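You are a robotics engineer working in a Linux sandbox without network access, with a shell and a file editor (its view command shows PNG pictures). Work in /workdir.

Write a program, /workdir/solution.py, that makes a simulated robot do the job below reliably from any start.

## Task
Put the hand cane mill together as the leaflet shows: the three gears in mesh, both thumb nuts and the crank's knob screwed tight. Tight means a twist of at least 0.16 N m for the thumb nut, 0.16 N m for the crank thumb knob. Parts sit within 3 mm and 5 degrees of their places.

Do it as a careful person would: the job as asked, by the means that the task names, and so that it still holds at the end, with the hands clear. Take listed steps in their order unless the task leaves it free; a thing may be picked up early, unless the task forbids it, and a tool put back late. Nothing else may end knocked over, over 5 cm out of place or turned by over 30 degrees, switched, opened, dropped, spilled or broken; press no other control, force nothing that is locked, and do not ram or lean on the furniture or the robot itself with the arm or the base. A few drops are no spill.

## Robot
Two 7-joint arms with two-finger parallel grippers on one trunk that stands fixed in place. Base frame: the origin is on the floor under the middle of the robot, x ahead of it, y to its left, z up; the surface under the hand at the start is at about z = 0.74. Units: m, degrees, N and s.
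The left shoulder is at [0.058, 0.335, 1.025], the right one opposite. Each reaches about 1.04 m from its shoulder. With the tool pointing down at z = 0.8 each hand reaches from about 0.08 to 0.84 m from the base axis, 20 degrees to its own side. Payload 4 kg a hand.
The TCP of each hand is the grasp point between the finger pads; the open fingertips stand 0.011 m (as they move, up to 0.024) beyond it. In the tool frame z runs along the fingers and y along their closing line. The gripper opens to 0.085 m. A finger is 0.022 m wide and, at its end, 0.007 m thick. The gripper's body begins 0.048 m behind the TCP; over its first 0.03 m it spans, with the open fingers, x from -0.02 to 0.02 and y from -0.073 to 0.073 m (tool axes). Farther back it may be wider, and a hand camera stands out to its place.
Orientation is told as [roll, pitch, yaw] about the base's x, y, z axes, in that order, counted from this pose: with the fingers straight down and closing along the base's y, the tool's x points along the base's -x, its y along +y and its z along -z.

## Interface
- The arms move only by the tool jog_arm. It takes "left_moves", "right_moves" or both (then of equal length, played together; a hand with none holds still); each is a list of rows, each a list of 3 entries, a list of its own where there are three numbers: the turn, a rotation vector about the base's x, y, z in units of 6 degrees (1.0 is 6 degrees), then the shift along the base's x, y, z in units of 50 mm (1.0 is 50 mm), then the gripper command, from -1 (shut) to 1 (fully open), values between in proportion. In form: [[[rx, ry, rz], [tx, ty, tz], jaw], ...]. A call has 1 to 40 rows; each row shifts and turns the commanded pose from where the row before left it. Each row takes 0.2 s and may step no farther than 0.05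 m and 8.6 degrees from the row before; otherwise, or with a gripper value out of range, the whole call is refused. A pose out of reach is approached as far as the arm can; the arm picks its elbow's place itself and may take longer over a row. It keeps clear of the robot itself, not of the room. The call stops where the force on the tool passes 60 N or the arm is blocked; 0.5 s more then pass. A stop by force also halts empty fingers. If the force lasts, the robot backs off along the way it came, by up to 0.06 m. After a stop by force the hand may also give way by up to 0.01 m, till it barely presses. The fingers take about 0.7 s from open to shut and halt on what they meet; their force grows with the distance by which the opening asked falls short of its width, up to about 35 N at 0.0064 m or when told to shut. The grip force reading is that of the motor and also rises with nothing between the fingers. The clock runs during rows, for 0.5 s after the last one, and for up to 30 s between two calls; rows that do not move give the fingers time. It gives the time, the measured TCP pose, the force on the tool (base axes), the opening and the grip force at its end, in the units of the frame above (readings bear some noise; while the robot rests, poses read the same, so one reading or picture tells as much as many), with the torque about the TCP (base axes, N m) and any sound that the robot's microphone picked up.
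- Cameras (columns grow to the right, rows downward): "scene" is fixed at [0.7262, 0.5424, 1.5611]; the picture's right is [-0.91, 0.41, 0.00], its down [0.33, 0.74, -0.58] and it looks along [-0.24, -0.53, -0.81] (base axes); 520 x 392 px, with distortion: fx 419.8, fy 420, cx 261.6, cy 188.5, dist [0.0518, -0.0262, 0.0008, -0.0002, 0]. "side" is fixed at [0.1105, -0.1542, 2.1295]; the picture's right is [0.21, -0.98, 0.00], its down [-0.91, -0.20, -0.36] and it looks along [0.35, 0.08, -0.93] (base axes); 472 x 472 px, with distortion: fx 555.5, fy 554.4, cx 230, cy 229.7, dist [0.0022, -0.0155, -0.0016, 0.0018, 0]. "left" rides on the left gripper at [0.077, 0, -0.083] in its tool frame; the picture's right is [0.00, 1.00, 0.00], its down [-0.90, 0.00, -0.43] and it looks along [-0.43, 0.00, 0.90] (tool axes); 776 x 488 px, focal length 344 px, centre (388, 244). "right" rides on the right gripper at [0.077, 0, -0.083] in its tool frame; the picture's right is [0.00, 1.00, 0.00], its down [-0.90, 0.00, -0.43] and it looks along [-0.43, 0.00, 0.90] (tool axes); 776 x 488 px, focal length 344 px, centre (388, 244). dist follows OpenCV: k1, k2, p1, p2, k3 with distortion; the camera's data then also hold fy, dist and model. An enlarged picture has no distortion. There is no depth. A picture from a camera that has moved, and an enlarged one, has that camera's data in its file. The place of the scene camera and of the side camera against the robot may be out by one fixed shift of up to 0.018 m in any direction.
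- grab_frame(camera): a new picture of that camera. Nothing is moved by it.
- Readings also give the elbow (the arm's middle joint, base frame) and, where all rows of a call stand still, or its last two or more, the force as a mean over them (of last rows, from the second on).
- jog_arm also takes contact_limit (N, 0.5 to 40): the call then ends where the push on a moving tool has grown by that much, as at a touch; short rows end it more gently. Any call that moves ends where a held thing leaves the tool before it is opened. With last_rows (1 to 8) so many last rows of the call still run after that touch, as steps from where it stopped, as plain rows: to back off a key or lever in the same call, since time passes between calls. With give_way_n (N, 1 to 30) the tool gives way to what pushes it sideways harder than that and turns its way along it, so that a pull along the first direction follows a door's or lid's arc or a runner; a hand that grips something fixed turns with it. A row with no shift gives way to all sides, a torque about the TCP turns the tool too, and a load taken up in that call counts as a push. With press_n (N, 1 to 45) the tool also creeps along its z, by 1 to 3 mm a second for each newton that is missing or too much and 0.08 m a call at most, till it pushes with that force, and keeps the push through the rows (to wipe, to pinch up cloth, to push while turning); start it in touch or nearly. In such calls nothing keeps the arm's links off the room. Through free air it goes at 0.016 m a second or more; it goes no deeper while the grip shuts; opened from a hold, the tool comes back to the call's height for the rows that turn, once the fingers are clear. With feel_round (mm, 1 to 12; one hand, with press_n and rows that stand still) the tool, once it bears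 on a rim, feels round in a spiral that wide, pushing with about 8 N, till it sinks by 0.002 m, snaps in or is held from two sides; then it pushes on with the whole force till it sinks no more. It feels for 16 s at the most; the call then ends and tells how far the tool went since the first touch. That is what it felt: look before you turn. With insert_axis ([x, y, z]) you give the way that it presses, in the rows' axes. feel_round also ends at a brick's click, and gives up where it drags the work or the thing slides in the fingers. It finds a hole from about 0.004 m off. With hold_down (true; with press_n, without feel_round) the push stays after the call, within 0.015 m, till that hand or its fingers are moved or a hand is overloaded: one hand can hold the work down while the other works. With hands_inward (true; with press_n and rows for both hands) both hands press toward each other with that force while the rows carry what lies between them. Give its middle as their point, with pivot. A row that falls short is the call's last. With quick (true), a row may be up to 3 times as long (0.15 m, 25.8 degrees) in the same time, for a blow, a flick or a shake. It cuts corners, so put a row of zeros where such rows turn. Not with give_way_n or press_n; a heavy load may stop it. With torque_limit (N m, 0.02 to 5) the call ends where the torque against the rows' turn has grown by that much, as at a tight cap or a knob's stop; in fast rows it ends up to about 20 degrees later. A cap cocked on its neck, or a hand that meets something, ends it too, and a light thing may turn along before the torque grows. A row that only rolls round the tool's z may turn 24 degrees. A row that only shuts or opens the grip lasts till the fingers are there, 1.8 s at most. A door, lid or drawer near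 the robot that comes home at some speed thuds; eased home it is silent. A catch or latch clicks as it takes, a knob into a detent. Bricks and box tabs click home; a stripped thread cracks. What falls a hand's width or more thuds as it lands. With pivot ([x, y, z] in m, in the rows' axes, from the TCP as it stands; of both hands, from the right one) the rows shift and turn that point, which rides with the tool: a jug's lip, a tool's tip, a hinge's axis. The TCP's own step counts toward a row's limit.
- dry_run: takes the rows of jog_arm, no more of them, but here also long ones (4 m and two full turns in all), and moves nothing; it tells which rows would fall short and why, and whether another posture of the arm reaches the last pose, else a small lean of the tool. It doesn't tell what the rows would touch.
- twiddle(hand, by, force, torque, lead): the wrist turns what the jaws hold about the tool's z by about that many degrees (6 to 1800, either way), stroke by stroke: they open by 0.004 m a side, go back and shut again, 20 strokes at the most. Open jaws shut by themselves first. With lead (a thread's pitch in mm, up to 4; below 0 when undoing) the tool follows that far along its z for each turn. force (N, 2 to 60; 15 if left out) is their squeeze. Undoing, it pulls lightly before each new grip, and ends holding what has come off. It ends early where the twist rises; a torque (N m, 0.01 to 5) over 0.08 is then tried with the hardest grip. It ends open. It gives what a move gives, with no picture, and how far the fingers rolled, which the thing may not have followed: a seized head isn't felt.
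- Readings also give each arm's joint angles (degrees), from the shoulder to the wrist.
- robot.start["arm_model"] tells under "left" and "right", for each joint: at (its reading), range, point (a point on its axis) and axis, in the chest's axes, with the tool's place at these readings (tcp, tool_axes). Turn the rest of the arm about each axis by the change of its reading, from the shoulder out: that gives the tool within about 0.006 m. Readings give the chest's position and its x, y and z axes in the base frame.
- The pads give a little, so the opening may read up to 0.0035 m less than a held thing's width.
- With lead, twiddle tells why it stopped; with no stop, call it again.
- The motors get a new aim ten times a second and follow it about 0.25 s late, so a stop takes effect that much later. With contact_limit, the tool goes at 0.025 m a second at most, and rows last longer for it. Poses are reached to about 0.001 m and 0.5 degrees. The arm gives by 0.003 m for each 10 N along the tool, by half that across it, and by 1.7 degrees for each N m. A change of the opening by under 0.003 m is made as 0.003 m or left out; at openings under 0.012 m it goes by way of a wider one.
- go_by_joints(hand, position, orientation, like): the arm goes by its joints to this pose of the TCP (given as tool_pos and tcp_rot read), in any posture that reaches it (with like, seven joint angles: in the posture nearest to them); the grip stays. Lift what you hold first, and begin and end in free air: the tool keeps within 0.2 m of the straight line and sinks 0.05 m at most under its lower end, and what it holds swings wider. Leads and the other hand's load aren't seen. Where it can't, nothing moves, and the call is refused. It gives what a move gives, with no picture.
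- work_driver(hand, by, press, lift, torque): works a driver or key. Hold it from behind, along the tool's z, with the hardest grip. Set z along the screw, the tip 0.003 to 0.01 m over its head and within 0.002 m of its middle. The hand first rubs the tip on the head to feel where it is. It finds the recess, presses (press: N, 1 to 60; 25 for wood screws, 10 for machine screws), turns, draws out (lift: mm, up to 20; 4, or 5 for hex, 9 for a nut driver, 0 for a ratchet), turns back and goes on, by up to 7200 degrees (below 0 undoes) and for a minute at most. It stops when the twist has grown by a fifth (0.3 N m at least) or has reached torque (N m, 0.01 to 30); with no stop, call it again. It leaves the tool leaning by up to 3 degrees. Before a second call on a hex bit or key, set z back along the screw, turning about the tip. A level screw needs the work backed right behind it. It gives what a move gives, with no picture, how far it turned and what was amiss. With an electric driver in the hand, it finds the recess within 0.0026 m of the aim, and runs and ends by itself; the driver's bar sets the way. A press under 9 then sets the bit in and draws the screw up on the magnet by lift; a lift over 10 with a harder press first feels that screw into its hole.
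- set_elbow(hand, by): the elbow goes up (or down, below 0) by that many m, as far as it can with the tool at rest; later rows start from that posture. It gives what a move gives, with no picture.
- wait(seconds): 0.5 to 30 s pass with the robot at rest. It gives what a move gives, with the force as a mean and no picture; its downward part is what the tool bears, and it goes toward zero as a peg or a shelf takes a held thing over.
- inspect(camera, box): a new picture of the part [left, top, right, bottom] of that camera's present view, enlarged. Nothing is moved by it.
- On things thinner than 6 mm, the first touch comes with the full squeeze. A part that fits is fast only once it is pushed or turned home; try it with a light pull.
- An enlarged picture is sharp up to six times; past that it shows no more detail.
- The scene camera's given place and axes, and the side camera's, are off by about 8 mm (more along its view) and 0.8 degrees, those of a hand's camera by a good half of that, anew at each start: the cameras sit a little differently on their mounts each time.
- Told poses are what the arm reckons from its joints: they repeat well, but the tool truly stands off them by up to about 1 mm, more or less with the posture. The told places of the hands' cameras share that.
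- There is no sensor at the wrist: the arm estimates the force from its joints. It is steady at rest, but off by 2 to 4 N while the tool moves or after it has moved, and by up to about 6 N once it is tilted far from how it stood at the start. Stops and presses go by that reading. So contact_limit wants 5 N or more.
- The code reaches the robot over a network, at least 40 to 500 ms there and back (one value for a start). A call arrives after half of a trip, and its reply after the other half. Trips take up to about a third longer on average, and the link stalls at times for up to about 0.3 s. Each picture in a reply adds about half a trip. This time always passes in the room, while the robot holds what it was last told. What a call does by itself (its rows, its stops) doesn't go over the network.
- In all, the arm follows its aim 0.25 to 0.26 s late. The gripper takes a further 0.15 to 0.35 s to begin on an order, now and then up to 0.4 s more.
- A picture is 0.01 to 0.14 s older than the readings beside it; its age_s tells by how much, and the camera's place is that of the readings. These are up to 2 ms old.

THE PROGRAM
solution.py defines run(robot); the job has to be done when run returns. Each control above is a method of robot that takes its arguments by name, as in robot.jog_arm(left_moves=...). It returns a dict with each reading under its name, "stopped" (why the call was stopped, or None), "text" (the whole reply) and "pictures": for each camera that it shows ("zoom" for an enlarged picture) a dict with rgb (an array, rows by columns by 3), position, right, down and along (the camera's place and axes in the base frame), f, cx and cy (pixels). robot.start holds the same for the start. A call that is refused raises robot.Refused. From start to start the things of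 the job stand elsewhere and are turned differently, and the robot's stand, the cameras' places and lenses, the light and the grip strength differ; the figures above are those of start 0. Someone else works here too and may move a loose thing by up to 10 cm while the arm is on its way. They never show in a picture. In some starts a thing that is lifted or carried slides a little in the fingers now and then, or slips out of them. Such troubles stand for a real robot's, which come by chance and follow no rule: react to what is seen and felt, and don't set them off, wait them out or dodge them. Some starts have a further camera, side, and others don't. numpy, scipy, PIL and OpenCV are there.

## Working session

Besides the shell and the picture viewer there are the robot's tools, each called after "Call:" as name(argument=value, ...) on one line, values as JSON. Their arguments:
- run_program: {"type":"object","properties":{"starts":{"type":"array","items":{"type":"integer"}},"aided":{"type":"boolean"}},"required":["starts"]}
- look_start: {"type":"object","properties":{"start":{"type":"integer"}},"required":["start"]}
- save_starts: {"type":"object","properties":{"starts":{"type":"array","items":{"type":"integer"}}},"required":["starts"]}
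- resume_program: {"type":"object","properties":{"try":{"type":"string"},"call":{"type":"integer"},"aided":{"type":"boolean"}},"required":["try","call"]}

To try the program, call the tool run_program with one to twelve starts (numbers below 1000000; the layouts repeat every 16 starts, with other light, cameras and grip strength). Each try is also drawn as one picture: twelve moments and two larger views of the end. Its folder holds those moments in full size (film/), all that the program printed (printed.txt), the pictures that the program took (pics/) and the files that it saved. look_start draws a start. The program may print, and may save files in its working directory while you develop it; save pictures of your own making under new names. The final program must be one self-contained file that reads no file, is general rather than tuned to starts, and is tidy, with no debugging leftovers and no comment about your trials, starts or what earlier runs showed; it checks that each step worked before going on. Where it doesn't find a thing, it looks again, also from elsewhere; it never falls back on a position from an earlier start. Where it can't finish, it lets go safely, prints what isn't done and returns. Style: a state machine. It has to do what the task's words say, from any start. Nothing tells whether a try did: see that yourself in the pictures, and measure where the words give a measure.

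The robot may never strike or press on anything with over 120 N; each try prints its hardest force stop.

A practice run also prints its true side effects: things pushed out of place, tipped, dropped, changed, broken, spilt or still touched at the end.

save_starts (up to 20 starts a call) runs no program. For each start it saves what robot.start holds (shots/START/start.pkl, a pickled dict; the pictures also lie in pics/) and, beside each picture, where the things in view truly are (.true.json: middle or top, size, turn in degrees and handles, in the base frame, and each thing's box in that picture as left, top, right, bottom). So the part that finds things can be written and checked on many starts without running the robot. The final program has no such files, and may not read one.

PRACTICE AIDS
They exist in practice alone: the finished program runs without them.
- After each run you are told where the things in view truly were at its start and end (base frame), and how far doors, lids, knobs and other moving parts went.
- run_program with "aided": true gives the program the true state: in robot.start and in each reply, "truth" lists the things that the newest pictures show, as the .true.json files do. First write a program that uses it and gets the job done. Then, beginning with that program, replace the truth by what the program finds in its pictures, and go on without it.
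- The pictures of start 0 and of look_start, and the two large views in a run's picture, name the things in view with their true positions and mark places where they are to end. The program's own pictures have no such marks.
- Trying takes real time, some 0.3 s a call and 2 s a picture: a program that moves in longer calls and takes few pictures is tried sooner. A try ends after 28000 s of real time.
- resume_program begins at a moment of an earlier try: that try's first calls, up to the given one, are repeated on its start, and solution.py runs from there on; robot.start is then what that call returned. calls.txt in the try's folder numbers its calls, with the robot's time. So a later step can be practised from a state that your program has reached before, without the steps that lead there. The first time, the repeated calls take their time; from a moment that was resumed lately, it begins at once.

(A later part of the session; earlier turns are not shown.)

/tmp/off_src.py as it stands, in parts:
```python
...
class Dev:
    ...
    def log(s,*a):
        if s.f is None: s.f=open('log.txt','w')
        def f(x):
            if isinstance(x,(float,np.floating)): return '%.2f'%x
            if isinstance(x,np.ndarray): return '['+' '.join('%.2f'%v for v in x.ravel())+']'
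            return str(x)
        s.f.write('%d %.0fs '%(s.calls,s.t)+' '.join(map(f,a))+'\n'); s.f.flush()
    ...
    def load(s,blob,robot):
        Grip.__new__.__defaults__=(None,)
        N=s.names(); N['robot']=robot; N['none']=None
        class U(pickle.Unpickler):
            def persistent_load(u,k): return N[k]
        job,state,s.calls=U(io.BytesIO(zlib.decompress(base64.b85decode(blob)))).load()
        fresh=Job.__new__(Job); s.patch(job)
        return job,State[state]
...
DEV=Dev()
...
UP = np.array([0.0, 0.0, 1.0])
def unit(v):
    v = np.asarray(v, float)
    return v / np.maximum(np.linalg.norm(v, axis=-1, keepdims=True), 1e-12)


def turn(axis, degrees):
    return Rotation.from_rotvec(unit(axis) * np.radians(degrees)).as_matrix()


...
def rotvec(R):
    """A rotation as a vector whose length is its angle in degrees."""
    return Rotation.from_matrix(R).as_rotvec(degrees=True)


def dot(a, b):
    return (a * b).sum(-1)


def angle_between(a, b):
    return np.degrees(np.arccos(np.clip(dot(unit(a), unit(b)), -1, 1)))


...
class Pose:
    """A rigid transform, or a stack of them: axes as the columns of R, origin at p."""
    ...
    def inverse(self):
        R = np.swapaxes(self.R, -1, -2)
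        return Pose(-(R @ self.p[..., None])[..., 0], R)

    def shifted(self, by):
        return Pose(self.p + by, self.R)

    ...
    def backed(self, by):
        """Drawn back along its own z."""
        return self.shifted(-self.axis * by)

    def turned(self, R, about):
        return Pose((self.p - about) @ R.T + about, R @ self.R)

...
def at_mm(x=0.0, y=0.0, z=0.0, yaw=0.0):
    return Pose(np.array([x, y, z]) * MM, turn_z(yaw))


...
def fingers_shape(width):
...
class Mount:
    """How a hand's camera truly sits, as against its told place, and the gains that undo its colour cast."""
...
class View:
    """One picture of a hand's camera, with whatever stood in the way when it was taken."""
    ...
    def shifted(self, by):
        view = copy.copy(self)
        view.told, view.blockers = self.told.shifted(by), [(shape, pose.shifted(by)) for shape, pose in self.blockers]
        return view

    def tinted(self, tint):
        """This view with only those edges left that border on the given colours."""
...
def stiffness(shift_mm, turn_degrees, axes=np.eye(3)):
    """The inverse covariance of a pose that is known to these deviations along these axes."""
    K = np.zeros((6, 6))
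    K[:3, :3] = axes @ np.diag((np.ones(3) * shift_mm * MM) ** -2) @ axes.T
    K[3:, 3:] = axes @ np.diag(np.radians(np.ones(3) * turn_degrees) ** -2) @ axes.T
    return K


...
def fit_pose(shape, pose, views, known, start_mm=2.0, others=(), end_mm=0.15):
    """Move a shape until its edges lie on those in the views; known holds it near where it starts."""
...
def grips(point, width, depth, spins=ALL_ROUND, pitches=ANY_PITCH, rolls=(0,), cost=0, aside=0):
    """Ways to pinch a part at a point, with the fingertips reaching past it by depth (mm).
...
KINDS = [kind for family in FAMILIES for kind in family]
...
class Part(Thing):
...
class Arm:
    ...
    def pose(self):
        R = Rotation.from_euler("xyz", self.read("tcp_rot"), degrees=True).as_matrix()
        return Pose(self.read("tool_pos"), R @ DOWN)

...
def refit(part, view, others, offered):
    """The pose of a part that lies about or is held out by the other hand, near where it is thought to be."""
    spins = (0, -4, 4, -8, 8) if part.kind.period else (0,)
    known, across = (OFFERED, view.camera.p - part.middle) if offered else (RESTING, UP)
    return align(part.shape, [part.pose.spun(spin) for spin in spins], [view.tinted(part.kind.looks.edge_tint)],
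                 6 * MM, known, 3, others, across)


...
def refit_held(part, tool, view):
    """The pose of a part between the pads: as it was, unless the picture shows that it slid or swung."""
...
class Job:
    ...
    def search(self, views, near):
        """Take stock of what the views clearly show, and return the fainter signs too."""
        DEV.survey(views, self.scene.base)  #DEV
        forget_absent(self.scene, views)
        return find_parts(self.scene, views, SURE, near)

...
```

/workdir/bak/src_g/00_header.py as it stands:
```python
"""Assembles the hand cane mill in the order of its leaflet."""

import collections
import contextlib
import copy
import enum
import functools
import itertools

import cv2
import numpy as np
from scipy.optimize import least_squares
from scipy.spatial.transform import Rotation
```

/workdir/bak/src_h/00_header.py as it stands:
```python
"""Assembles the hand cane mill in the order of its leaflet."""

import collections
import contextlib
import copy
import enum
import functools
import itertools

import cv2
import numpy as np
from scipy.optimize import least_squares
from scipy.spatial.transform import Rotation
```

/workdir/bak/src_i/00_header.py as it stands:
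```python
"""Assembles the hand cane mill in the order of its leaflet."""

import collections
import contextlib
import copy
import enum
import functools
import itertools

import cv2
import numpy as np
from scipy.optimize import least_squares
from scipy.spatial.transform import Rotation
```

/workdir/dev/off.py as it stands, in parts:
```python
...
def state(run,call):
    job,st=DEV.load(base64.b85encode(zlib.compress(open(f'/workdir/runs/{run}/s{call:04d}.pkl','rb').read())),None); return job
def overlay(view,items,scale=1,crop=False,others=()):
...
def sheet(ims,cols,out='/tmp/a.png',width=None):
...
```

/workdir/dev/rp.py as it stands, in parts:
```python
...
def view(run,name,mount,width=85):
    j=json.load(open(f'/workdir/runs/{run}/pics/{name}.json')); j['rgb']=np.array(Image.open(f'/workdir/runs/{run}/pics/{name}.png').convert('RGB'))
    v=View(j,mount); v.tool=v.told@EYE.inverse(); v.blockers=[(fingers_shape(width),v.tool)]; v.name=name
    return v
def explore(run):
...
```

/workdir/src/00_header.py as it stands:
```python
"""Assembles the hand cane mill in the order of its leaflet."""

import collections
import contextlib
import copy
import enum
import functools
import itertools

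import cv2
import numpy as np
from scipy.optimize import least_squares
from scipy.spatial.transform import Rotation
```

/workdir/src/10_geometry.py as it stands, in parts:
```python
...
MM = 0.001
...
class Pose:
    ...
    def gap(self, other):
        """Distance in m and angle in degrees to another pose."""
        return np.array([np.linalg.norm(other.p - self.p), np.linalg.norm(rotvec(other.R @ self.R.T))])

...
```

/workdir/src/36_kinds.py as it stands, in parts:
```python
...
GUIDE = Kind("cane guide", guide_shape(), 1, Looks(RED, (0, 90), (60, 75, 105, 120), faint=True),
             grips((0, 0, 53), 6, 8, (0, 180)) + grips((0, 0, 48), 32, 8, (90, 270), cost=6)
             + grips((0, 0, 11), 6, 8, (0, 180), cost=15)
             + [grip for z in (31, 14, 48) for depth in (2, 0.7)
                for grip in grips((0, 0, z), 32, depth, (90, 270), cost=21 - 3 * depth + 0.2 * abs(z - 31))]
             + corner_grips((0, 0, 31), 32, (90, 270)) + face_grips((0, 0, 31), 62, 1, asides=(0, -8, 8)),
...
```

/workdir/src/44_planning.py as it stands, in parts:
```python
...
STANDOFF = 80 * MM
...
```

```bash
cd /workdir; cat src/30_vision.py src/32_search.py
```

```text
# ---------------------------------------------------------------- fitting shapes to pictures

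GRAIN = 64
HSV_STEPS = np.float32([360, 1, 1]) / 255


def nearest_rotation(M):
    u, _, vt = np.linalg.svd(M)
    return u @ vt


def sample(image, uv, interpolation=cv2.INTER_LINEAR):
    """The image's values at points given as an array of shape (rows, columns, 2)."""
    return cv2.remap(image, np.ascontiguousarray(uv, np.float32), None, interpolation)


class Tint:
    """A range of colours: a hue with its spread (degrees), and ranges of saturation and brightness."""

    def __init__(self, hue=0, spread=360, saturation=(0, 1), value=(0, 1)):
        self.hue, self.spread, self.saturation, self.value = hue, spread, saturation, value

    def match(self, hsv):
        hue, *levels = np.moveaxis(hsv * HSV_STEPS, -1, 0)
        match = np.clip(3 - 2 * np.abs(wrap(hue - self.hue)) / self.spread, 0, 1)
        for level, (low, high) in zip(levels, (self.saturation, self.value)):
            match = match * np.clip(1 + np.minimum(level - low, high - level) / 0.1, 0, 1)
        return match.astype(np.float32)


class Mount:
    """How a hand's camera truly sits, as against its told place, and the gains that undo its colour cast."""

    gains = np.ones(3, np.float32)

    def __init__(self):
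        self.error = Pose()


class View:
    """One picture of a hand's camera, with whatever stood in the way when it was taken."""

    def __init__(self, picture, mount, blockers=()):
        self.rgb, self.mount, self.blockers = picture["rgb"], mount, list(blockers)
        axes = np.column_stack([picture["right"], picture["down"], picture["along"]])
        self.told = Pose(picture["position"], nearest_rotation(axes))
        self.f, self.centre = picture["f"], np.array([picture["cx"], picture["cy"]]) - 0.5
        self.size, self.mask = np.array(self.rgb.shape[1::-1]), None

    @property
    def camera(self):
        return self.told @ self.mount.error

    def slopes(self):
        """Colour gradients along the picture's columns and rows, in GRAIN units to its grain."""
        tones = cv2.GaussianBlur(np.sqrt(self.rgb.astype(np.float32) + 12), (0, 0), 0.9)
        gx, gy = cv2.Sobel(tones, -1, 1, 0), cv2.Sobel(tones, -1, 0, 1)
        grain = max(float(np.median(np.linalg.norm(gx[::4, ::4], axis=2))), 0.2)
        return [np.round(slope * (GRAIN / grain)).astype(np.int16) for slope in (gx, gy)]

    def hsv(self):
        smooth = cv2.GaussianBlur(self.rgb * self.mount.gains + 3, (0, 0), 0.8)
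        return np.round(cv2.cvtColor(np.minimum(smooth / 258, 1), cv2.COLOR_RGB2HSV) / HSV_STEPS).astype(np.uint8)

    def shifted(self, by):
        view = copy.copy(self)
        view.told, view.blockers = self.told.shifted(by), [(shape, pose.shifted(by)) for shape, pose in self.blockers]
        return view

    def tinted(self, tint):
        """This view with only those edges left that border on the given colours."""
        if tint is None:
            return self
        mask = cv2.dilate(tint.match(self.hsv), np.ones((7, 7)))
        slopes = [(slope * mask[..., None]).astype(np.int16) for slope in self.slopes]
        view = copy.copy(self)
        view.mask, view.slopes = mask, slopes
        return view

    def project(self, P):
        C = self.camera.local(P)
        return self.centre + self.f * C[..., :2] / np.maximum(C[..., 2:], 1e-4)

    def inside(self, uv, margin=3):
        return ((uv > margin) & (uv < self.size - 1 - margin)).all(-1)

    def on_level(self, uv, z):
        """The points at height z that show at these pixels."""
        camera = self.camera
        xy = (np.asarray(uv, float) - self.centre) / self.f
        rays = np.concatenate([xy, np.ones_like(xy[..., :1])], -1) @ camera.R.T
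        return camera.p + rays * ((z - camera.p[2]) / np.minimum(rays[..., 2:], -1e-6))

    def shows(self, P, others=()):
        """Which of the points are in the picture and not behind something."""
        seen, eye = self.inside(self.project(P)), self.camera.p
        for shape, pose in self.blockers + list(others):
            if not seen.any():
                break
            rays, to_middle = unit(P[seen] - eye), pose(shape.middle) - eye
            if np.linalg.norm(np.cross(rays, to_middle), axis=1).min() < shape.radius:
                seen[seen] = ~shape.hides(pose.local(P[seen]), pose.local(eye))
        return seen

    def visible_edges(self, shape, pose, others=()):
        points, tangents = shape.edges(pose.local(self.camera.p))
        seen = self.shows(pose(points), [(shape, pose), *others])
        return points[seen], tangents[seen]


class Matches:
    """The steps in brightness that lie across a shape's edges in one view."""

    CHOICES = 4

    def __init__(self, view, shape, pose, reach, others=()):
        self.view = view
        points, tangents = view.visible_edges(shape, pose, others)
        uv = view.project(pose(points))
        along = view.project(pose(points + tangents * 0.2 * MM)) - uv
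        depth = view.camera.local(pose(points))[:, 2]
        keep = np.linalg.norm(along, axis=1) > 0.25 * 0.2 * MM * view.f / depth
        self.points, self.uv, along = points[keep], uv[keep], unit(along[keep])
        self.normal = along[:, ::-1] * [1, -1]
        self.count = len(self.points)
        if self.count:
            self.pixel = float(np.median(depth)) / view.f
            self.find_steps(along, int(np.clip(reach / self.pixel, 4, 60)))

    def find_steps(self, along, reach):
        offsets = np.arange(-reach, reach + 1)
        line = self.uv[:, None] + offsets[:, None] * self.normal[:, None]
        gx, gy = (sum(sample(g, line + s * along[:, None]) / np.float32(3 * GRAIN) for s in (-1.3, 0, 1.3))
                  for g in self.view.slopes)
        nx, ny = self.normal[:, 0, None, None], self.normal[:, 1, None, None]
        across = np.linalg.norm(gx * nx + gy * ny, axis=2)
        askew = np.linalg.norm(gy * nx - gx * ny, axis=2)
        before, here, after = across[:, :-2], across[:, 1:-1], across[:, 2:]
        clean = np.maximum(here - 1.6 * askew[:, 1:-1] - 1.5, 0)
        strength = np.where((here > before) & (here >= after), clean / (clean + 2.5), 0)
        place = offsets[1:-1] + 0.5 * (after - before) / np.maximum(2 * here - before - after, 1e-6)
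        order = np.argsort(-strength * (1 - 0.4 * np.abs(offsets[1:-1]) / reach), 1)[:, :self.CHOICES]
        self.offsets = np.take_along_axis(place, order, 1)
        self.strength = np.take_along_axis(strength, order, 1)

    def residuals(self, pose, tolerance):
        """Per edge point: the way to its likeliest step in m, and the weight of that match."""
        moved = ((self.view.project(pose(self.points)) - self.uv) * self.normal).sum(1)
        misses = (self.offsets - moved[:, None]) * self.pixel
        weights = self.strength * np.exp(-0.5 * (misses / max(tolerance, 0.8 * self.pixel)) ** 2)
        best = np.arange(self.count), weights.argmax(1)
        return misses[best], weights[best]

    def jacobian(self, pose):
        """How shifts and turns of the shape show across its edges."""
        camera, P = self.view.camera, pose(self.points)
        C = camera.local(P)
        slope = np.column_stack([self.normal, -(self.normal * C[:, :2]).sum(1) / C[:, 2]])
        slope = slope * (self.pixel * self.view.f / C[:, 2:]) @ camera.R.T
        return np.hstack([slope, np.cross(P - pose.p, slope)])

    def noise(self, tolerance):
        return np.sqrt(max(self.count / 60, 1)) * max(tolerance / 2, 0.4 * self.pixel)


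def nudged(pose, step):
    return Pose(pose.p + step[:3], Rotation.from_rotvec(step[3:]).as_matrix() @ pose.R)


def difference(pose, origin):
    return np.concatenate([pose.p - origin.p, np.radians(rotvec(pose.R @ origin.R.T))])


def stiffness(shift_mm, turn_degrees, axes=np.eye(3)):
    """The inverse covariance of a pose that is known to these deviations along these axes."""
    K = np.zeros((6, 6))
    K[:3, :3] = axes @ np.diag((np.ones(3) * shift_mm * MM) ** -2) @ axes.T
    K[3:, 3:] = axes @ np.diag(np.radians(np.ones(3) * turn_degrees) ** -2) @ axes.T
    return K


def stages(start_mm, end_mm=0.15):
    n = max(2, int(np.ceil(np.log(start_mm / end_mm) / np.log(2.2))) + 1)
    return np.geomspace(start_mm, end_mm, n) * MM


Fit = collections.namedtuple("Fit", "pose support weakest count")
HEADINGS = np.array([turn_z(degrees)[:2, 0] for degrees in range(0, 180, 20)])


def rated(matches, pose, tolerance):
    """How far the pictures bear out the edge points in view: all of them, and those of the weakest direction."""
    borne, weakest, count = 0.0, 0.0, sum(m.count for m in matches)
    for m in matches:
        weights, facing = m.residuals(pose, tolerance)[1], (m.normal @ HEADINGS.T) ** 4
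        borne += weights.sum() / count
        weakest += (weights @ facing / (facing.sum(0) + 1e-6)).min() * m.count / count
    return Fit(pose, borne, weakest, count)


def fit_pose(shape, pose, views, known, start_mm=2.0, others=(), end_mm=0.15):
    """Move a shape until its edges lie on those in the views; known holds it near where it starts."""
    prior, matches = pose, []
    for tolerance in stages(start_mm, end_mm):
        matches = [m for m in (Matches(v, shape, pose, 2.5 * tolerance, others) for v in views)
                   if m.count]
        for _ in range(4):
            H, g = known.copy(), -known @ difference(pose, prior)
            for m in matches:
                misses, weights = m.residuals(pose, tolerance)
                J = m.jacobian(pose)
                weighted = J.T * (weights / m.noise(tolerance) ** 2)
                H += weighted @ J
                g += weighted @ misses
            pose = nudged(pose, np.linalg.solve(H, g))
    return rated(matches, pose, max(2 * end_mm, 0.3) * MM)


# ---------------------------------------------------------------- searching for shapes

BINS = 8
OUTLINE_POINTS = 64


def percent(shares):
    return np.round(100 * shares).astype(np.int8)


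class EdgeMap:
    """A view at a coarse scale: how much (in percent) each pixel looks like an edge of each direction."""

    def __init__(self, view, depth, pixel=0.8 * MM):
        self.view = view
        scale = min(1.0, depth / view.f / pixel)
        size = np.round(view.size * scale).astype(int)
        small = cv2.resize(view.rgb, tuple(size), interpolation=cv2.INTER_AREA)
        self.f, self.centre = view.f * scale, (view.centre + 0.5) * scale - 0.5
        self.width, self.height = size
        tones = cv2.GaussianBlur(np.sqrt(small.astype(np.float32) + 12), (0, 0), 0.7)
        gx, gy = cv2.Sobel(tones, -1, 1, 0), cv2.Sobel(tones, -1, 0, 1)
        a, b = (gx * gx - gy * gy).sum(2), 2 * (gx * gy).sum(2)
        power, heading = (a * a + b * b) ** 0.25, 0.5 * np.arctan2(b, a)
        grid = np.stack(np.meshgrid(np.arange(size[0]), np.arange(size[1])), -1)
        step = np.stack([np.cos(heading), np.sin(heading)], -1)
        ridge = (power >= sample(power, grid + step)) & (power >= sample(power, grid - step))
        clean = np.maximum(power - 2 * max(np.median(power), 0.3), 0)
        strength = (ridge * clean / (clean + 1.5)).astype(np.float32)
        if view.mask is not None:
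            strength *= cv2.resize(view.mask, tuple(size), interpolation=cv2.INTER_AREA)
        self.free = self.free_of_blockers(scale, depth)
        self.maps = np.stack([percent(self.spread(strength, heading, k) * self.free) for k in range(BINS)])
        self.busy, self.coloured = percent(cv2.dilate(strength * self.free, np.ones((21, 21))) * self.free), {}

    @staticmethod
    def spread(strength, heading, k):
        off = np.abs(wrap(heading - k * np.pi / BINS, np.pi)) / (np.pi / BINS)
        near = strength * np.clip(1.7 - off, 0, 1).astype(np.float32)
        wide = np.maximum(0.85 * cv2.dilate(near, np.ones((3, 3))), 0.5 * cv2.dilate(near, np.ones((5, 5))))
        wide = np.maximum(near, wide)
        return wide - 0.6 * cv2.GaussianBlur(wide, (0, 0), 7)

    def free_of_blockers(self, scale, depth):
        free = np.ones((self.height, self.width), np.uint8)
        for shape, pose in self.view.blockers:
            for solid in shape.solids:
                P = pose(solid.skin(10 * MM))
                ahead = self.view.camera.local(P)[:, 2]
                P = P[(ahead > 0.02) & (ahead < depth)]
                if len(P) > 3:
                    hull = cv2.convexHull(np.round(self.view.project(P) * scale).astype(np.int32))
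                    cv2.fillConvexPoly(free, hull, 0)
        return cv2.erode(free, np.ones((5, 5)), borderValue=0)

    def blobs(self, tint):
        """Where something of this colour may be: near its pixels and near edges."""
        if tint not in self.coloured:
            colour = cv2.resize(tint.match(self.view.hsv), (self.width, self.height), interpolation=cv2.INTER_AREA)
            self.coloured[tint] = (cv2.dilate(colour, np.ones((9, 9))) * self.busy).astype(np.int8)
        return self.coloured[tint]

    def pixels(self, C):
        """Flat pixel indices for points in the camera's frame, clipped to the blank border."""
        zoom = np.float32(self.f) / np.maximum(C[2], np.float32(0.01))
        u = np.clip(C[0] * zoom + np.float32(self.centre[0] + 0.5), 0, self.width - 1)
        v = np.clip(C[1] * zoom + np.float32(self.centre[1] + 0.5), 0, self.height - 1)
        return v.astype(np.int32) * self.width + u.astype(np.int32)

    def lookup(self, image, P):
        return image.ravel()[self.pixels(self.view.camera.local(P).T.astype(np.float32))]

    def score(self, shape, poses, shifts):
        """Mean edge response, and the share in view, for each pose moved by each shift."""
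        camera = self.view.camera
        outlines = [outline(shape, pose.local(camera.p)) for pose in poses]
        P = camera.local(np.array([pose(points) for pose, (points, _) in zip(poses, outlines)]))
        T = np.array([tangents @ pose.R.T for pose, (_, tangents) in zip(poses, outlines)]) @ camera.R
        along = T[..., :2] - P[..., :2] / P[..., 2:] * T[..., 2:]
        bins = np.round(np.arctan2(along[..., 0], -along[..., 1]) * BINS / np.pi).astype(np.int32) % BINS
        P, shifts = P.astype(np.float32), (shifts @ camera.R).astype(np.float32)
        index = self.pixels([P[..., k, None] + shifts[:, k] for k in range(3)])
        share = self.free.ravel()[index].sum(1, np.int16) / OUTLINE_POINTS
        index += bins[..., None] * (self.width * self.height)
        total = self.maps.ravel()[index].sum(1, np.int16) / (100 * OUTLINE_POINTS)
        return total / np.maximum(share, 0.6), share


def outline(shape, eye):
    """A fixed number of the edge points that show from about this viewpoint."""
    offset = eye - shape.middle
    key = tuple(np.round(unit(offset) * 7).astype(int)), int(round(2 * np.log2(np.linalg.norm(offset))))
    return outline_from(shape, *key)


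@functools.lru_cache(maxsize=None)
def outline_from(shape, direction, octave):
    eye = shape.middle + unit(direction) * 2 ** (octave / 2)
    points, tangents = shape.edges(eye)
    seen = ~shape.hides(points, eye) & (np.abs((tangents * unit(eye - points)).sum(1)) < 0.96)
    seen = np.flatnonzero(seen) if seen.any() else np.arange(len(points))
    chosen = seen[np.linspace(0, len(seen) - 1, OUTLINE_POINTS).astype(int)]
    return points[chosen], tangents[chosen]


def grid_shifts(half_width, step):
    ticks = np.arange(-round(half_width / step), round(half_width / step) + 1) * step
    x, y = np.meshgrid(ticks, ticks)
    return np.column_stack([x.ravel(), y.ravel(), np.zeros(x.size)])


def joint_score(maps, shape, poses, shifts):
    """The score over several views, those that fit best counting most; zero where none sees."""
    total = np.zeros((len(poses), len(shifts)))
    weight, best = total.copy(), total.copy()
    for edge_map in maps:
        score, share = edge_map.score(shape, poses, shifts)
        counts = np.clip(2.5 * share - 1, 0, 1)
        total += counts * score
        weight += counts
        best = np.maximum(best, counts * score)
    doubt = 0.3 if len(maps) > 1 else 1e-3
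    return 0.75 * total / (weight + doubt) + 0.25 * best


def best_placings(maps, shape, poses, shifts, count=1, apart=6 * MM):
    """The best few of the shifted poses, no two of them alike, with their scores."""
    chunk = max(1, 6000 // len(shifts))
    score = np.vstack([joint_score(maps, shape, poses[k:k + chunk], shifts)
                       for k in range(0, len(poses), chunk)])
    probes = shape.skin[::max(1, len(shape.skin) // 12)]
    found = []
    for flat in np.argsort(-score, axis=None)[:60 * count]:
        i, j = np.unravel_index(flat, score.shape)
        pose = poses[i].shifted(shifts[j])
        if all(np.abs(pose(probes) - other(probes)).max() > apart for _, other in found):
            found.append((float(score[i, j]), pose))
        if len(found) == count:
            break
    return found


def align(shape, poses, views, half_width, known, count=1, others=(), across=UP):
    """Search about the given poses, in the plane across a direction, and fit the best placings closely."""
    middle = poses[0](shape.middle)
    step = max(1.0 * MM, half_width / 14)
    maps = [EdgeMap(v, np.linalg.norm(middle - v.camera.p), 0.55 * step) for v in views]
    shifts = grid_shifts(half_width, step) @ shortest_turn(UP, across).T
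    fits = [fit_pose(shape, pose, views, known, max(1.2, step / MM), others)
            for _, pose in best_placings(maps, shape, poses, shifts, count, 2.5 * step)]
    return max(fits, key=lambda fit: fit.support)
```

```bash
cd /workdir/dev; cat > t73.py <<'EOF'
from rp import *
run='030_start144'
base,views,mounts,bias,rest=explore(run)
pickle.dump((base,mounts,bias),open('/tmp/c144.pkl','wb'))
m=mounts['right']
print(base.p,base.yaw,bias)
v=view(run,'117_zoom',m,16)
part=Part(GUIDE,base@at_mm(-10,200,-22,90))
fit=refit(part,v,[],False); print('refit',fit.support,fit.pose.p,fit.pose.yaw)
grip=GUIDE.grips[0]
best=min((g for g in GUIDE.grips if g.width==6 and g.cost==0),key=lambda g:(fit.pose@g.tool).backed(STANDOFF).gap(v.tool)@np.array([1,MM]))
print('grip',best.tool.p*1000,best.tool.axis,(fit.pose@best.tool).backed(STANDOFF).gap(v.tool))
hold=best.hold; ims=[]
for n in (123,128,134,137):
    v=view(run,f'{n}_zoom',m,6); part.pose=v.tool@hold
    print(n,'tool',v.tool.p*1000,v.tool.axis)
    f=refit_held(part,v.tool,v)
    if f.support>0.3: hold=v.tool.inverse()@f.pose
    print('   ->',f.support,hold.p*1000,rotvec(hold.R@best.hold.R.T))
    ims.append(overlay(v,[(GUIDE.shape,f.pose)],1.5,True))
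sheet(ims,4)
EOF
python3 t73.py 2>&1 | tail -20
```

```text
0 0s calib 10 1 mount [-2.90 -3.43 -2.67] [-0.26 0.51 0.31] base [679.66 -129.08 770.50] 0.02 discord 0.38
0 0s calib 4 0 mount [3.67 -1.95 4.94] [-0.12 0.81 0.07] base [678.73 -131.50 769.69] -0.26 discord 1.24
0 0s pads 0.82 [0.03 -0.89 0.76]
0 0s calib 4 1 mount [4.67 -1.53 4.26] [-0.08 0.70 -0.03] base [678.35 -131.48 770.29] -0.13 discord 1.26
0 0s calib 7 1 mount [4.66 -1.54 4.26] [-0.08 0.70 -0.06] base [678.42 -131.77 770.29] -0.10 discord 1.06
[ 0.68  -0.129  0.771] 0.01803118512126958 {'right': array([0., 0., 0.]), 'left': array([-0.001, -0.003, -0.   ])}
refit 0.9532759780295392 [0.669 0.071 0.749] 89.95597172575891
grip [-6.179  0.    68.294] [ 0.375 -0.    -0.927] [0.001 0.556]
123 tool [670.008  64.698 846.202] [-0.003  0.382 -0.924]
0 0s    held same 0.85 131 [-0.53 0.24 -0.68] [0.69 -0.47 -1.24] moved 0.86 130 [-0.52 0.35 -0.70] [0.61 -0.48 -1.30]
   -> 0.8481974271052474 [-20.385   0.241  64.952] [ 0.694 -0.47  -1.244]
128 tool [706.587 -75.145 907.867] [ 0.277 -0.257 -0.926]
0 0s    held same 0.55 269 [-0.58 0.54 -0.12] [-0.77 -0.08 0.94] moved 0.90 128 [-17.50 0.01 13.72] [-0.36 -9.22 1.13]
   -> 0.9011649677914753 [-37.889   0.256  78.677] [ 0.433 -9.683 -0.055]
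134 tool [704.223 -72.507 927.86 ] [ 0.393 -0.346 -0.852]
0 0s    held same 0.86 98 [0.04 -0.03 -0.24] [0.09 -0.15 -0.15] moved 0.88 129 [0.26 -0.04 -0.21] [0.09 0.04 -0.10]
   -> 0.8649025821167106 [-37.854   0.23   78.433] [ 0.509 -9.83  -0.21 ]
137 tool [703.815 -73.147 879.629] [ 0.397 -0.35  -0.849]
0 0s    held same 0.81 155 [-0.08 0.62 0.06] [-0.50 -0.02 -0.24] moved 0.80 128 [11.19 0.07 1.08] [-0.09 9.19 0.05]
   -> 0.8099808626509047 [-37.931   0.845  78.498] [-0.006 -9.85  -0.407]
```

View /tmp/a.png

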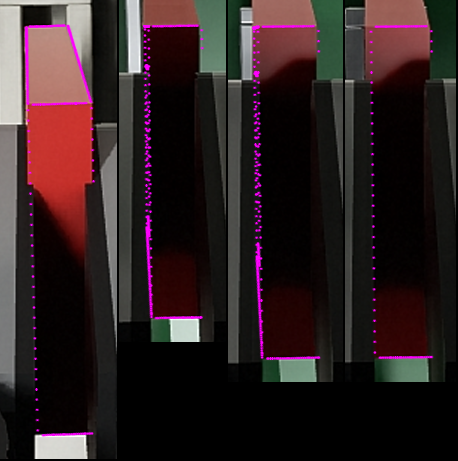

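```bash
cd /workdir; cat > dev/t74.py <<'EOF'
import glob,re
for f in sorted(glob.glob('/workdir/runs/02[0-9]_start*/log.txt')):
    kind=''
    for l in open(f):
        m=re.search(r'== (\w+) (.*) cpu',l)
        if m: st,kind=m.group(1),m.group(2)
        m=re.search(r'^(\d+) \S+\s+held same (\S+) (\d+) \[.*?\] \[.*?\] moved (\S+) (\d+) \[(.*?)\] \[(.*?)\]',l)
        if m and float(m.group(4))>float(m.group(2))+0.08:
            print(f.split('/')[3],m.group(1),st,kind[:12],'same',m.group(2),m.group(3),'moved',m.group(4),m.group(5),'|',m.group(6),'|',m.group(7))
EOF
python3 dev/t74.py | head -90
```

```text
020_start88 101 CARRY cane guide same 0.69 314 moved 0.84 301 | -0.14 0.13 3.86 | -0.19 -0.31 0.81
020_start90 330 PASS short roller same 0.28 426 moved 0.57 445 | -0.24 -0.39 4.93 | 0.20 -0.44 -2.03
020_start90 464 TAKE mill bridge same 0.42 353 moved 0.78 362 | 0.13 -0.56 -2.38 | 4.22 -0.03 -0.10
020_start92 446 TAKE mill bridge same 0.50 388 moved 0.72 370 | 0.06 -0.19 -2.18 | 3.94 0.04 -0.15
020_start93 97 TAKE cane guide same 0.74 258 moved 0.84 258 | -2.38 0.12 -0.20 | -0.17 -1.11 -0.74
020_start95 444 TAKE mill bridge same 0.58 410 moved 0.79 408 | 0.00 -0.41 -1.95 | 4.02 -0.14 0.21
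021_start81 511 TAKE thumb nut same 0.55 177 moved 0.71 176 | 1.44 -0.87 -0.75 | 3.13 3.96 -4.36
021_start81 675 TAKE mill crank same 0.39 608 moved 0.58 608 | -2.06 -0.49 1.14 | 0.25 -0.33 0.66
022_start109 347 CARRY long roller same 0.33 479 moved 0.49 483 | 3.95 0.49 0.13 | -0.45 2.59 -0.54
022_start109 409 TAKE spacer sleev same 0.57 173 moved 0.79 184 | -1.91 -0.76 6.57 | 0.60 -0.45 -0.10
022_start109 412 CARRY spacer sleev same 0.59 184 moved 0.74 180 | 1.38 0.26 -2.53 | 0.88 0.79 -6.87
022_start110 374 PASS long roller same 0.19 500 moved 0.42 235 | -32.84 0.62 -12.32 | 0.09 -26.48 2.09
022_start110 380 AIM long roller same 0.21 213 moved 0.33 137 | -10.53 -0.47 -12.22 | -0.47 -10.59 1.35
022_start110 556 TAKE spacer sleev same 0.41 179 moved 0.72 184 | 6.43 -0.07 -1.73 | 5.94 0.09 -0.06
025_start160 107 CARRY cane guide same 0.41 132 moved 0.80 131 | 1.56 -0.21 5.31 | -0.37 2.68 1.10
025_start160 859 AIM brass gear same 0.12 398 moved 0.77 440 | 0.21 -0.13 5.46 | 0.17 0.18 -2.68
025_start162 590 AIM long roller same 0.30 478 moved 0.42 493 | -1.93 -0.33 -1.27 | 0.48 -0.53 6.58
025_start164 327 CARRY short roller same 0.32 385 moved 0.45 163 | -24.11 -0.46 -9.29 | 0.14 -18.07 -0.11
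025_start164 333 CARRY short roller same 0.46 166 moved 0.57 343 | 18.65 0.94 5.29 | -0.87 14.30 0.72
025_start164 378 AIM short roller same 0.53 472 moved 0.67 471 | -3.74 -1.01 0.11 | 0.66 -2.41 0.03
025_start164 387 AIM short roller same 0.53 467 moved 0.66 463 | -3.74 -0.50 0.13 | 0.49 -2.59 0.75
025_start164 396 AIM short roller same 0.50 473 moved 0.64 464 | -4.05 -0.06 -0.20 | 0.15 -2.70 0.69
025_start164 405 AIM short roller same 0.50 473 moved 0.64 465 | -3.81 0.02 0.03 | 0.12 -2.60 1.78
025_start164 437 AIM short roller same 0.48 450 moved 0.63 447 | -4.69 -0.52 -0.58 | 0.43 -2.92 -2.04
025_start166 487 PASS short roller same 0.37 374 moved 0.65 418 | 0.66 0.13 5.97 | -0.06 0.94 -0.03
025_start168 165 PASS cane guide same 0.55 364 moved 0.65 364 | -2.60 -0.07 1.62 | -0.40 1.08 -0.04
025_start168 179 PASS cane guide same 0.42 159 moved 0.53 199 | -4.72 0.28 0.75 | 0.87 -12.02 -1.70
025_start168 429 CARRY short roller same 0.43 462 moved 0.60 477 | -0.81 -0.70 5.60 | 0.22 -0.28 2.37
027_start178 323 PASS short roller same 0.18 447 moved 0.55 455 | 3.40 0.09 5.80 | -2.64 -1.32 0.15
027_start178 337 PASS short roller same 0.51 291 moved 0.63 310 | -0.58 -0.76 4.95 | 0.18 0.95 0.10
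027_start183 691 TAKE thumb nut same 0.33 181 moved 0.81 182 | 2.36 0.34 -0.23 | -1.38 13.58 4.83
027_start185 578 CARRY long roller same 0.37 377 moved 0.49 340 | -5.67 0.57 4.11 | 0.86 -1.52 -2.59
027_start186 493 TAKE cane guide same 0.13 302 moved 0.78 186 | 8.22 0.16 3.17 | 0.54 -22.39 1.87
027_start186 796 PASS short roller same 0.30 400 moved 0.60 438 | 0.23 -0.36 4.88 | 0.46 -0.56 1.25
027_start186 912 TAKE spacer sleev same 0.63 167 moved 0.72 166 | -1.25 0.68 1.91 | 1.49 -2.11 1.53
```

```bash
cd /workdir/dev; cat > t75.py <<'EOF'
# build a set of in-hand pictures with converged holds
from off import *
import re
out=[]
for d in sorted(glob.glob('/workdir/runs/02[257]_start*')):
    run=os.path.basename(d)
    calls=[int(l.split()[0]) for l in open(d+'/calls.txt') if l.split()[-1] in('inspect','grab_frame')]
    pics=sorted((f for f in glob.glob(d+'/pics/*.png') if '/000_' not in f),key=lambda f:int(os.path.basename(f).split('_')[0]))
    if len(calls)!=len(pics): print(run,len(calls),len(pics)); continue
    P=dict(zip(calls,pics))
    for l in open(d+'/log.txt'):
        m=re.search(r'^(\d+) \S+\s+held same (\S+) (\d+) \[.*?\] \[.*?\] moved (\S+) (\d+)',l)
        if not m: continue
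        c=int(m.group(1)); same,moved=float(m.group(2)),float(m.group(4))
        if moved>same+0.03 or same<0.4 or c not in P or not os.path.exists(d+'/s%04d.pkl'%c): continue
        try: job=state(run,c)
        except Exception as e: continue
        a=job.arm
        if a is None or a.load is None: continue
        j=json.load(open(P[c][:-3]+'json'))
        if np.linalg.norm(a.pose(a.eye.p)-j['position'])>0.004: continue
        out.append(dict(run=run,call=c,pic=P[c],kind=a.load.kind.name,tool=(a.pose.p,a.pose.R),hold=(a.hold.p,a.hold.R),eye=a.pose(a.eye.p),err=(a.mount.error.p,a.mount.error.R),gains=a.mount.gains,width=a.width,support=same))
pickle.dump(out,open('/workdir/dev/held.pkl','wb'))
print(collections.Counter((o['kind'],o['width']//2*2) for o in out))
EOF
time python3 t75.py
```

```text
Counter({('bronze bush', 28): 218, ('brass gear', 22): 209, ('short roller', 14): 121, ('thumb nut', 30): 116, ('bronze bush', 26): 106, ('spacer sleeve', 18): 100, ('cane guide', 6): 95, ('mill bridge', 58): 91, ('spacer sleeve', 16): 77, ('long roller', 10): 69, ('thumb nut', 28): 60, ('mill crank', 24): 52, ('short roller', 10): 49, ('short roller', 44): 30, ('crank thumb knob', 28): 28, ('crank thumb knob', 30): 26, ('brass gear', 20): 23, ('long roller', 14): 17, ('short roller', 42): 11, ('mill crank', 18): 9, ('brass gear', 54): 8, ('long roller', 42): 7, ('cane guide', 32): 7, ('mill crank', 16): 4, ('bronze bush', 20): 3, ('short roller', 60): 3, ('long roller', 60): 2, ('bronze bush', 18): 2, ('long roller', 44): 1})
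real	0m6.947s
user	0m4.962s
sys	0m0.174s
```

```bash
cd /workdir/dev; cat > t76.py <<'EOF'
# recover synthetic slides
from off import *
import off,time
DEV.log=lambda *a:None
K={k.name:k for k in KINDS}
S=pickle.load(open('/workdir/dev/held.pkl','rb'))
def load(o):
    j=json.load(open(o['pic'][:-3]+'json')); j['rgb']=np.array(Image.open(o['pic']).convert('RGB'))
    m=Mount(); m.error=Pose(*o['err']); m.gains=o['gains']; tool=Pose(*o['tool'])
    v=View(j,m,[(fingers_shape(o['width']),tool)]); v.told.p=o['eye']
    return v,tool,tool@Pose(*o['hold'])
def err(kind,a,b):
    e=np.linalg.norm(a.p-b.p)/MM; t=angle_between(a.axis,b.axis); return e,t
def test(fns,names=None,per=16,slide=(4,8),seed=0):
    rng=np.random.default_rng(seed); G=collections.defaultdict(list)
    for o in S: G[o['kind']].append(o)
    for name,os_ in G.items():
        if names and name not in names: continue
        R=[]; T=np.zeros(len(fns))
        for i in rng.permutation(len(os_))[:per]:
            o=os_[i]; v,tool,true=load(o); kind=K[name]; cl=tool.R[:,1]
            true=fit_pose(kind.shape,true,[v.tinted(kind.looks.edge_tint)],stiffness(0.3,0.3),0.5).pose
            down=unit(-UP+cl*dot(cl,UP)+0.05*tool.axis)
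            prior=true.shifted(-down*rng.uniform(*slide)*MM+rng.normal(0,0.3*MM,3)).turned(turn(cl,rng.normal(0,1.2 if slide[1] else 0.3)),tool((0,0,0.01)))
            r=[]
            for k,fn in enumerate(fns):
                t=time.process_time(); f=fn(Part(kind,prior),tool,v); T[k]+=time.process_time()-t
                r.append(err(kind,f.pose if f.support>0.3 else prior,true))
            R.append(r)
            if any(e>2.5 or t>3 for e,t in r[-1:]): print('     bad',o['run'],o['call'],o['width'],np.round(r,1).tolist())
        R=np.array(R); print(name,len(R),'bad(>2.5mm|3deg)',((R[...,0]>2.5)|(R[...,1]>3)).sum(0),'gross(>9mm|6deg)',((R[...,0]>9)|(R[...,1]>6)).sum(0),'median',np.median(R,0).round(2).tolist(),'s',T/len(R),flush=True)
if __name__=='__main__':
    test([refit_held],per=24)
EOF
time python3 t76.py
```

```text
     bad 022_start105 97 6 [[5.0, 0.6]]
     bad 025_start161 133 6 [[11.6, 9.5]]
cane guide 24 bad(>2.5mm|3deg) [2] gross(>9mm|6deg) [1] median [[0.03, 0.01]] s [0.074]
bronze bush 24 bad(>2.5mm|3deg) [0] gross(>9mm|6deg) [0] median [[0.03, 0.03]] s [0.066]
     bad 027_start178 340 10 [[3.1, 0.2]]
     bad 022_start104 288 14 [[4.0, 0.3]]
     bad 027_start191 263 14 [[6.4, 0.9]]
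short roller 24 bad(>2.5mm|3deg) [3] gross(>9mm|6deg) [0] median [[0.08, 0.04]] s [0.103]
     bad 022_start108 334 10 [[6.5, 0.2]]
     bad 022_start99 403 10 [[5.3, 0.1]]
     bad 027_start177 434 10 [[3.8, 0.5]]
     bad 022_start103 337 10 [[3.9, 0.1]]
     bad 027_start188 378 10 [[4.1, 0.2]]
     bad 022_start105 334 10 [[6.0, 0.1]]
     bad 027_start188 375 10 [[5.9, 0.1]]
     bad 025_start171 587 10 [[8.6, 6.4]]
     bad 025_start160 426 10 [[6.7, 0.2]]
     bad 022_start97 339 10 [[5.1, 0.2]]
     bad 022_start97 336 10 [[3.8, 0.9]]
     bad 027_start185 587 10 [[6.9, 0.3]]
     bad 022_start102 332 10 [[6.9, 0.2]]
long roller 24 bad(>2.5mm|3deg) [13] gross(>9mm|6deg) [1] median [[3.84, 0.12]] s [0.108]
     bad 027_start185 625 16 [[29.1, 23.5]]
spacer sleeve 24 bad(>2.5mm|3deg) [1] gross(>9mm|6deg) [1] median [[0.07, 0.02]] s [0.056]
mill bridge 24 bad(>2.5mm|3deg) [0] gross(>9mm|6deg) [0] median [[0.0, 0.03]] s [0.11]
thumb nut 24 bad(>2.5mm|3deg) [0] gross(>9mm|6deg) [0] median [[0.05, 0.05]] s [0.056]
brass gear 24 bad(>2.5mm|3deg) [0] gross(>9mm|6deg) [0] median [[0.02, 0.02]] s [0.084]
mill crank 24 bad(>2.5mm|3deg) [0] gross(>9mm|6deg) [0] median [[0.02, 0.07]] s [0.106]
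     bad 027_start178 1050 30 [[3.6, 0.6]]
     bad 027_start190 861 30 [[4.3, 0.7]]
     bad 025_start173 994 30 [[3.8, 0.6]]
     bad 022_start107 732 29 [[3.6, 0.5]]
     bad 027_start185 1047 29 [[3.3, 0.6]]
     bad 027_start190 870 30 [[4.3, 0.6]]
     bad 027_start185 1056 29 [[4.1, 0.5]]
     bad 022_start110 920 29 [[3.7, 0.7]]
     bad 022_start103 664 30 [[4.2, 0.8]]
     bad 022_start105 754 29 [[3.8, 0.6]]
crank thumb knob 24 bad(>2.5mm|3deg) [10] gross(>9mm|6deg) [0] median [[2.18, 0.46]] s [0.051]
real	0m28.537s
user	0m26.679s
sys	0m1.516s
```

```bash
cd /workdir/dev; cat > t77.py <<'EOF'
from t76 import *
rng=np.random.default_rng(1)
def prof(name,width,n=5):
    L=[o for o in S if o['kind']==name and abs(o['width']-width)<2]; ims=[]
    for i in rng.permutation(len(L))[:n]:
        o=L[i]; v,tool,true=load(o); kind=K[name]; cl=tool.R[:,1]; down=unit(-UP+cl*dot(cl,UP)+0.05*tool.axis)
        t=v.tinted(kind.looks.edge_tint)
        F=[fit_pose(kind.shape,true.shifted(down*d*MM),[t],stiffness((0.5,0.5,0.5),(0.3,0.5,1.5)),0.6) for d in range(-8,9,2)]
        print(name,o['run'],o['call'],' '.join('%.2f/%.2f'%(f.support,f.weakest) for f in F),F[4].count)
        im=overlay(v,[(kind.shape,true)],1,True); s=330/max(im.shape[:2]); ims.append(cv2.resize(im,None,fx=s,fy=s))
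    return ims
ims=prof('long roller',10)+prof('short roller',14)+prof('crank thumb knob',30)+prof('cane guide',6)
sheet(ims,5)
EOF
python3 t77.py; grep -n "def roller_shape" -A28 ../src/20_shapes.py; grep -n "def thumb_shape" -A14 ../src/20_shapes.py
```

```text
long roller 027_start176 391 0.47/0.42 0.49/0.44 0.50/0.45 0.54/0.50 0.55/0.50 0.55/0.49 0.55/0.50 0.49/0.45 0.41/0.37 330
long roller 025_start171 584 0.44/0.43 0.46/0.43 0.49/0.46 0.52/0.48 0.50/0.46 0.51/0.47 0.50/0.47 0.42/0.39 0.42/0.40 328
long roller 027_start185 587 0.46/0.44 0.47/0.45 0.48/0.45 0.46/0.43 0.46/0.41 0.45/0.37 0.42/0.36 0.41/0.33 0.40/0.30 337
long roller 022_start97 336 0.57/0.54 0.61/0.56 0.67/0.64 0.64/0.60 0.62/0.60 0.61/0.59 0.60/0.57 0.54/0.49 0.45/0.39 119
long roller 022_start104 322 0.47/0.33 0.51/0.40 0.56/0.46 0.55/0.45 0.56/0.46 0.55/0.47 0.52/0.45 0.42/0.31 0.39/0.30 394
short roller 027_start179 298 0.39/0.27 0.40/0.27 0.54/0.47 0.61/0.59 0.62/0.60 0.62/0.60 0.44/0.24 0.43/0.29 0.40/0.26 451
short roller 025_start165 326 0.37/0.24 0.36/0.23 0.42/0.26 0.58/0.56 0.60/0.58 0.59/0.57 0.40/0.24 0.39/0.23 0.37/0.23 466
short roller 025_start165 362 0.36/0.23 0.38/0.25 0.41/0.26 0.53/0.46 0.56/0.53 0.56/0.52 0.41/0.26 0.39/0.26 0.34/0.24 456
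short roller 022_start105 253 0.40/0.31 0.41/0.32 0.40/0.29 0.59/0.55 0.62/0.59 0.61/0.59 0.42/0.30 0.41/0.29 0.37/0.27 466
short roller 025_start171 557 0.36/0.25 0.34/0.24 0.31/0.17 0.55/0.47 0.56/0.47 0.56/0.47 0.38/0.28 0.36/0.28 0.34/0.28 464
crank thumb knob 025_start161 794 0.10/0.04 0.04/0.01 0.42/0.38 0.75/0.59 0.74/0.59 0.75/0.62 0.44/0.42 0.13/0.08 0.15/0.02 142
crank thumb knob 027_start176 749 0.04/0.02 0.06/0.03 0.21/0.10 0.75/0.67 0.75/0.67 0.73/0.67 0.09/0.01 0.07/0.01 0.10/0.03 138
crank thumb knob 022_start108 670 0.14/0.07 0.11/0.05 0.27/0.15 0.83/0.74 0.83/0.78 0.83/0.79 0.54/0.50 0.09/0.04 0.12/0.05 139
crank thumb knob 025_start168 1038 0.06/0.02 0.08/0.03 0.09/0.03 0.73/0.60 0.73/0.60 0.72/0.62 0.11/0.03 0.07/0.04 0.09/0.05 139
crank thumb knob 027_start186 1469 0.06/0.03 0.05/0.01 0.11/0.02 0.61/0.38 0.61/0.39 0.60/0.41 0.13/0.04 0.13/0.06 0.13/0.05 176
cane guide 025_start164 105 0.55/0.17 0.53/0.04 0.65/0.30 0.75/0.58 0.85/0.84 0.73/0.57 0.58/0.13 0.61/0.23 0.60/0.24 253
cane guide 022_start105 97 0.56/0.27 0.55/0.34 0.67/0.54 0.67/0.54 0.71/0.67 0.55/0.51 0.57/0.46 0.50/0.29 0.29/0.08 329
cane guide 022_start97 98 0.35/0.26 0.57/0.56 0.62/0.62 0.85/0.72 0.85/0.72 0.85/0.72 0.72/0.71 0.71/0.70 0.46/0.36 131
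cane guide 025_start161 133 0.36/0.28 0.63/0.54 0.62/0.52 0.84/0.64 0.84/0.64 0.84/0.63 0.68/0.65 0.63/0.61 0.42/0.35 129
cane guide 025_start165 106 0.64/0.17 0.56/0.12 0.66/0.28 0.86/0.84 0.86/0.84 0.85/0.84 0.66/0.34 0.62/0.17 0.56/0.04 254
54:def roller_shape(square_top, tip_top=None):
55-    s = Shape(1.2)
56-    s.rod(7, 2, 16, rings=(0,))
57-    s.ring(5.6, 0)
58-    s.solids += [Rod(5.6, 0, 2), Rod(20.8, 16, 76), Rod(22, 18.9, 19.1), Rod(22, 72.9, 73.1)]
59-    for z in (16, 76):
60-        s.ring(21, z)
61-    s.spacing = 3
62-    for z in range(19, 76, 6):
63-        s.ring(22, z, sparse=1.5)
64-    s.wall(21.5, 16, 76)
65-    s.spacing = 1.2
66-    s.rod(7, 76, 90)
67-    s.block((-4.9, 4.9), (-4.9, 4.9), (90, square_top - 2))
68-    s.solids.append(Block((-3.4, 3.4), (-3.4, 3.4), (square_top - 2, square_top)))
69-    s.rectangle((-3.4, 3.4), (-3.4, 3.4), square_top)
70-    if tip_top:
71-        s.rod(2.9, square_top, tip_top, rings=())
72-    return s
73-
74-
75-def square_shape(top, tip_top=None):
76-    """The square end of a roller's shaft."""
77-    s = Shape(0.6)
78-    s.block((-4.9, 4.9), (-4.9, 4.9), (90, top - 2))
79-    s.rectangle((-3.4, 3.4), (-3.4, 3.4), top)
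80-    if tip_top:
81-        s.rod(2.9, top, tip_top, rings=())
82-    return s
103:def thumb_shape(radius, collar_radius, collar_top, top, bore):
104-    s = Shape(1.0)
105-    s.rod(radius, collar_top, top)
106-    s.rod(collar_radius, 0, collar_top, rings=(0,))
107-    s.bore(bore, 0, top)
108-    return s
109-
110-
111-def gear_shape():
112-    s = Shape(1.0)
113-    s.rod(11, 10, 22)
114-    s.solids.append(Rod(19, 0, 10))
115-    s.voids.append(Block((-5.3, 5.3), (-5.3, 5.3), (-0.05, 22.05)))
116-    profile = np.array([(18.8, -2.7), (23.7, -2.27), (27, -0.93), (27, 0.93), (23.7, 2.27), (18.8, 2.7)])
117-    for yaw in range(0, 180, 30):
```

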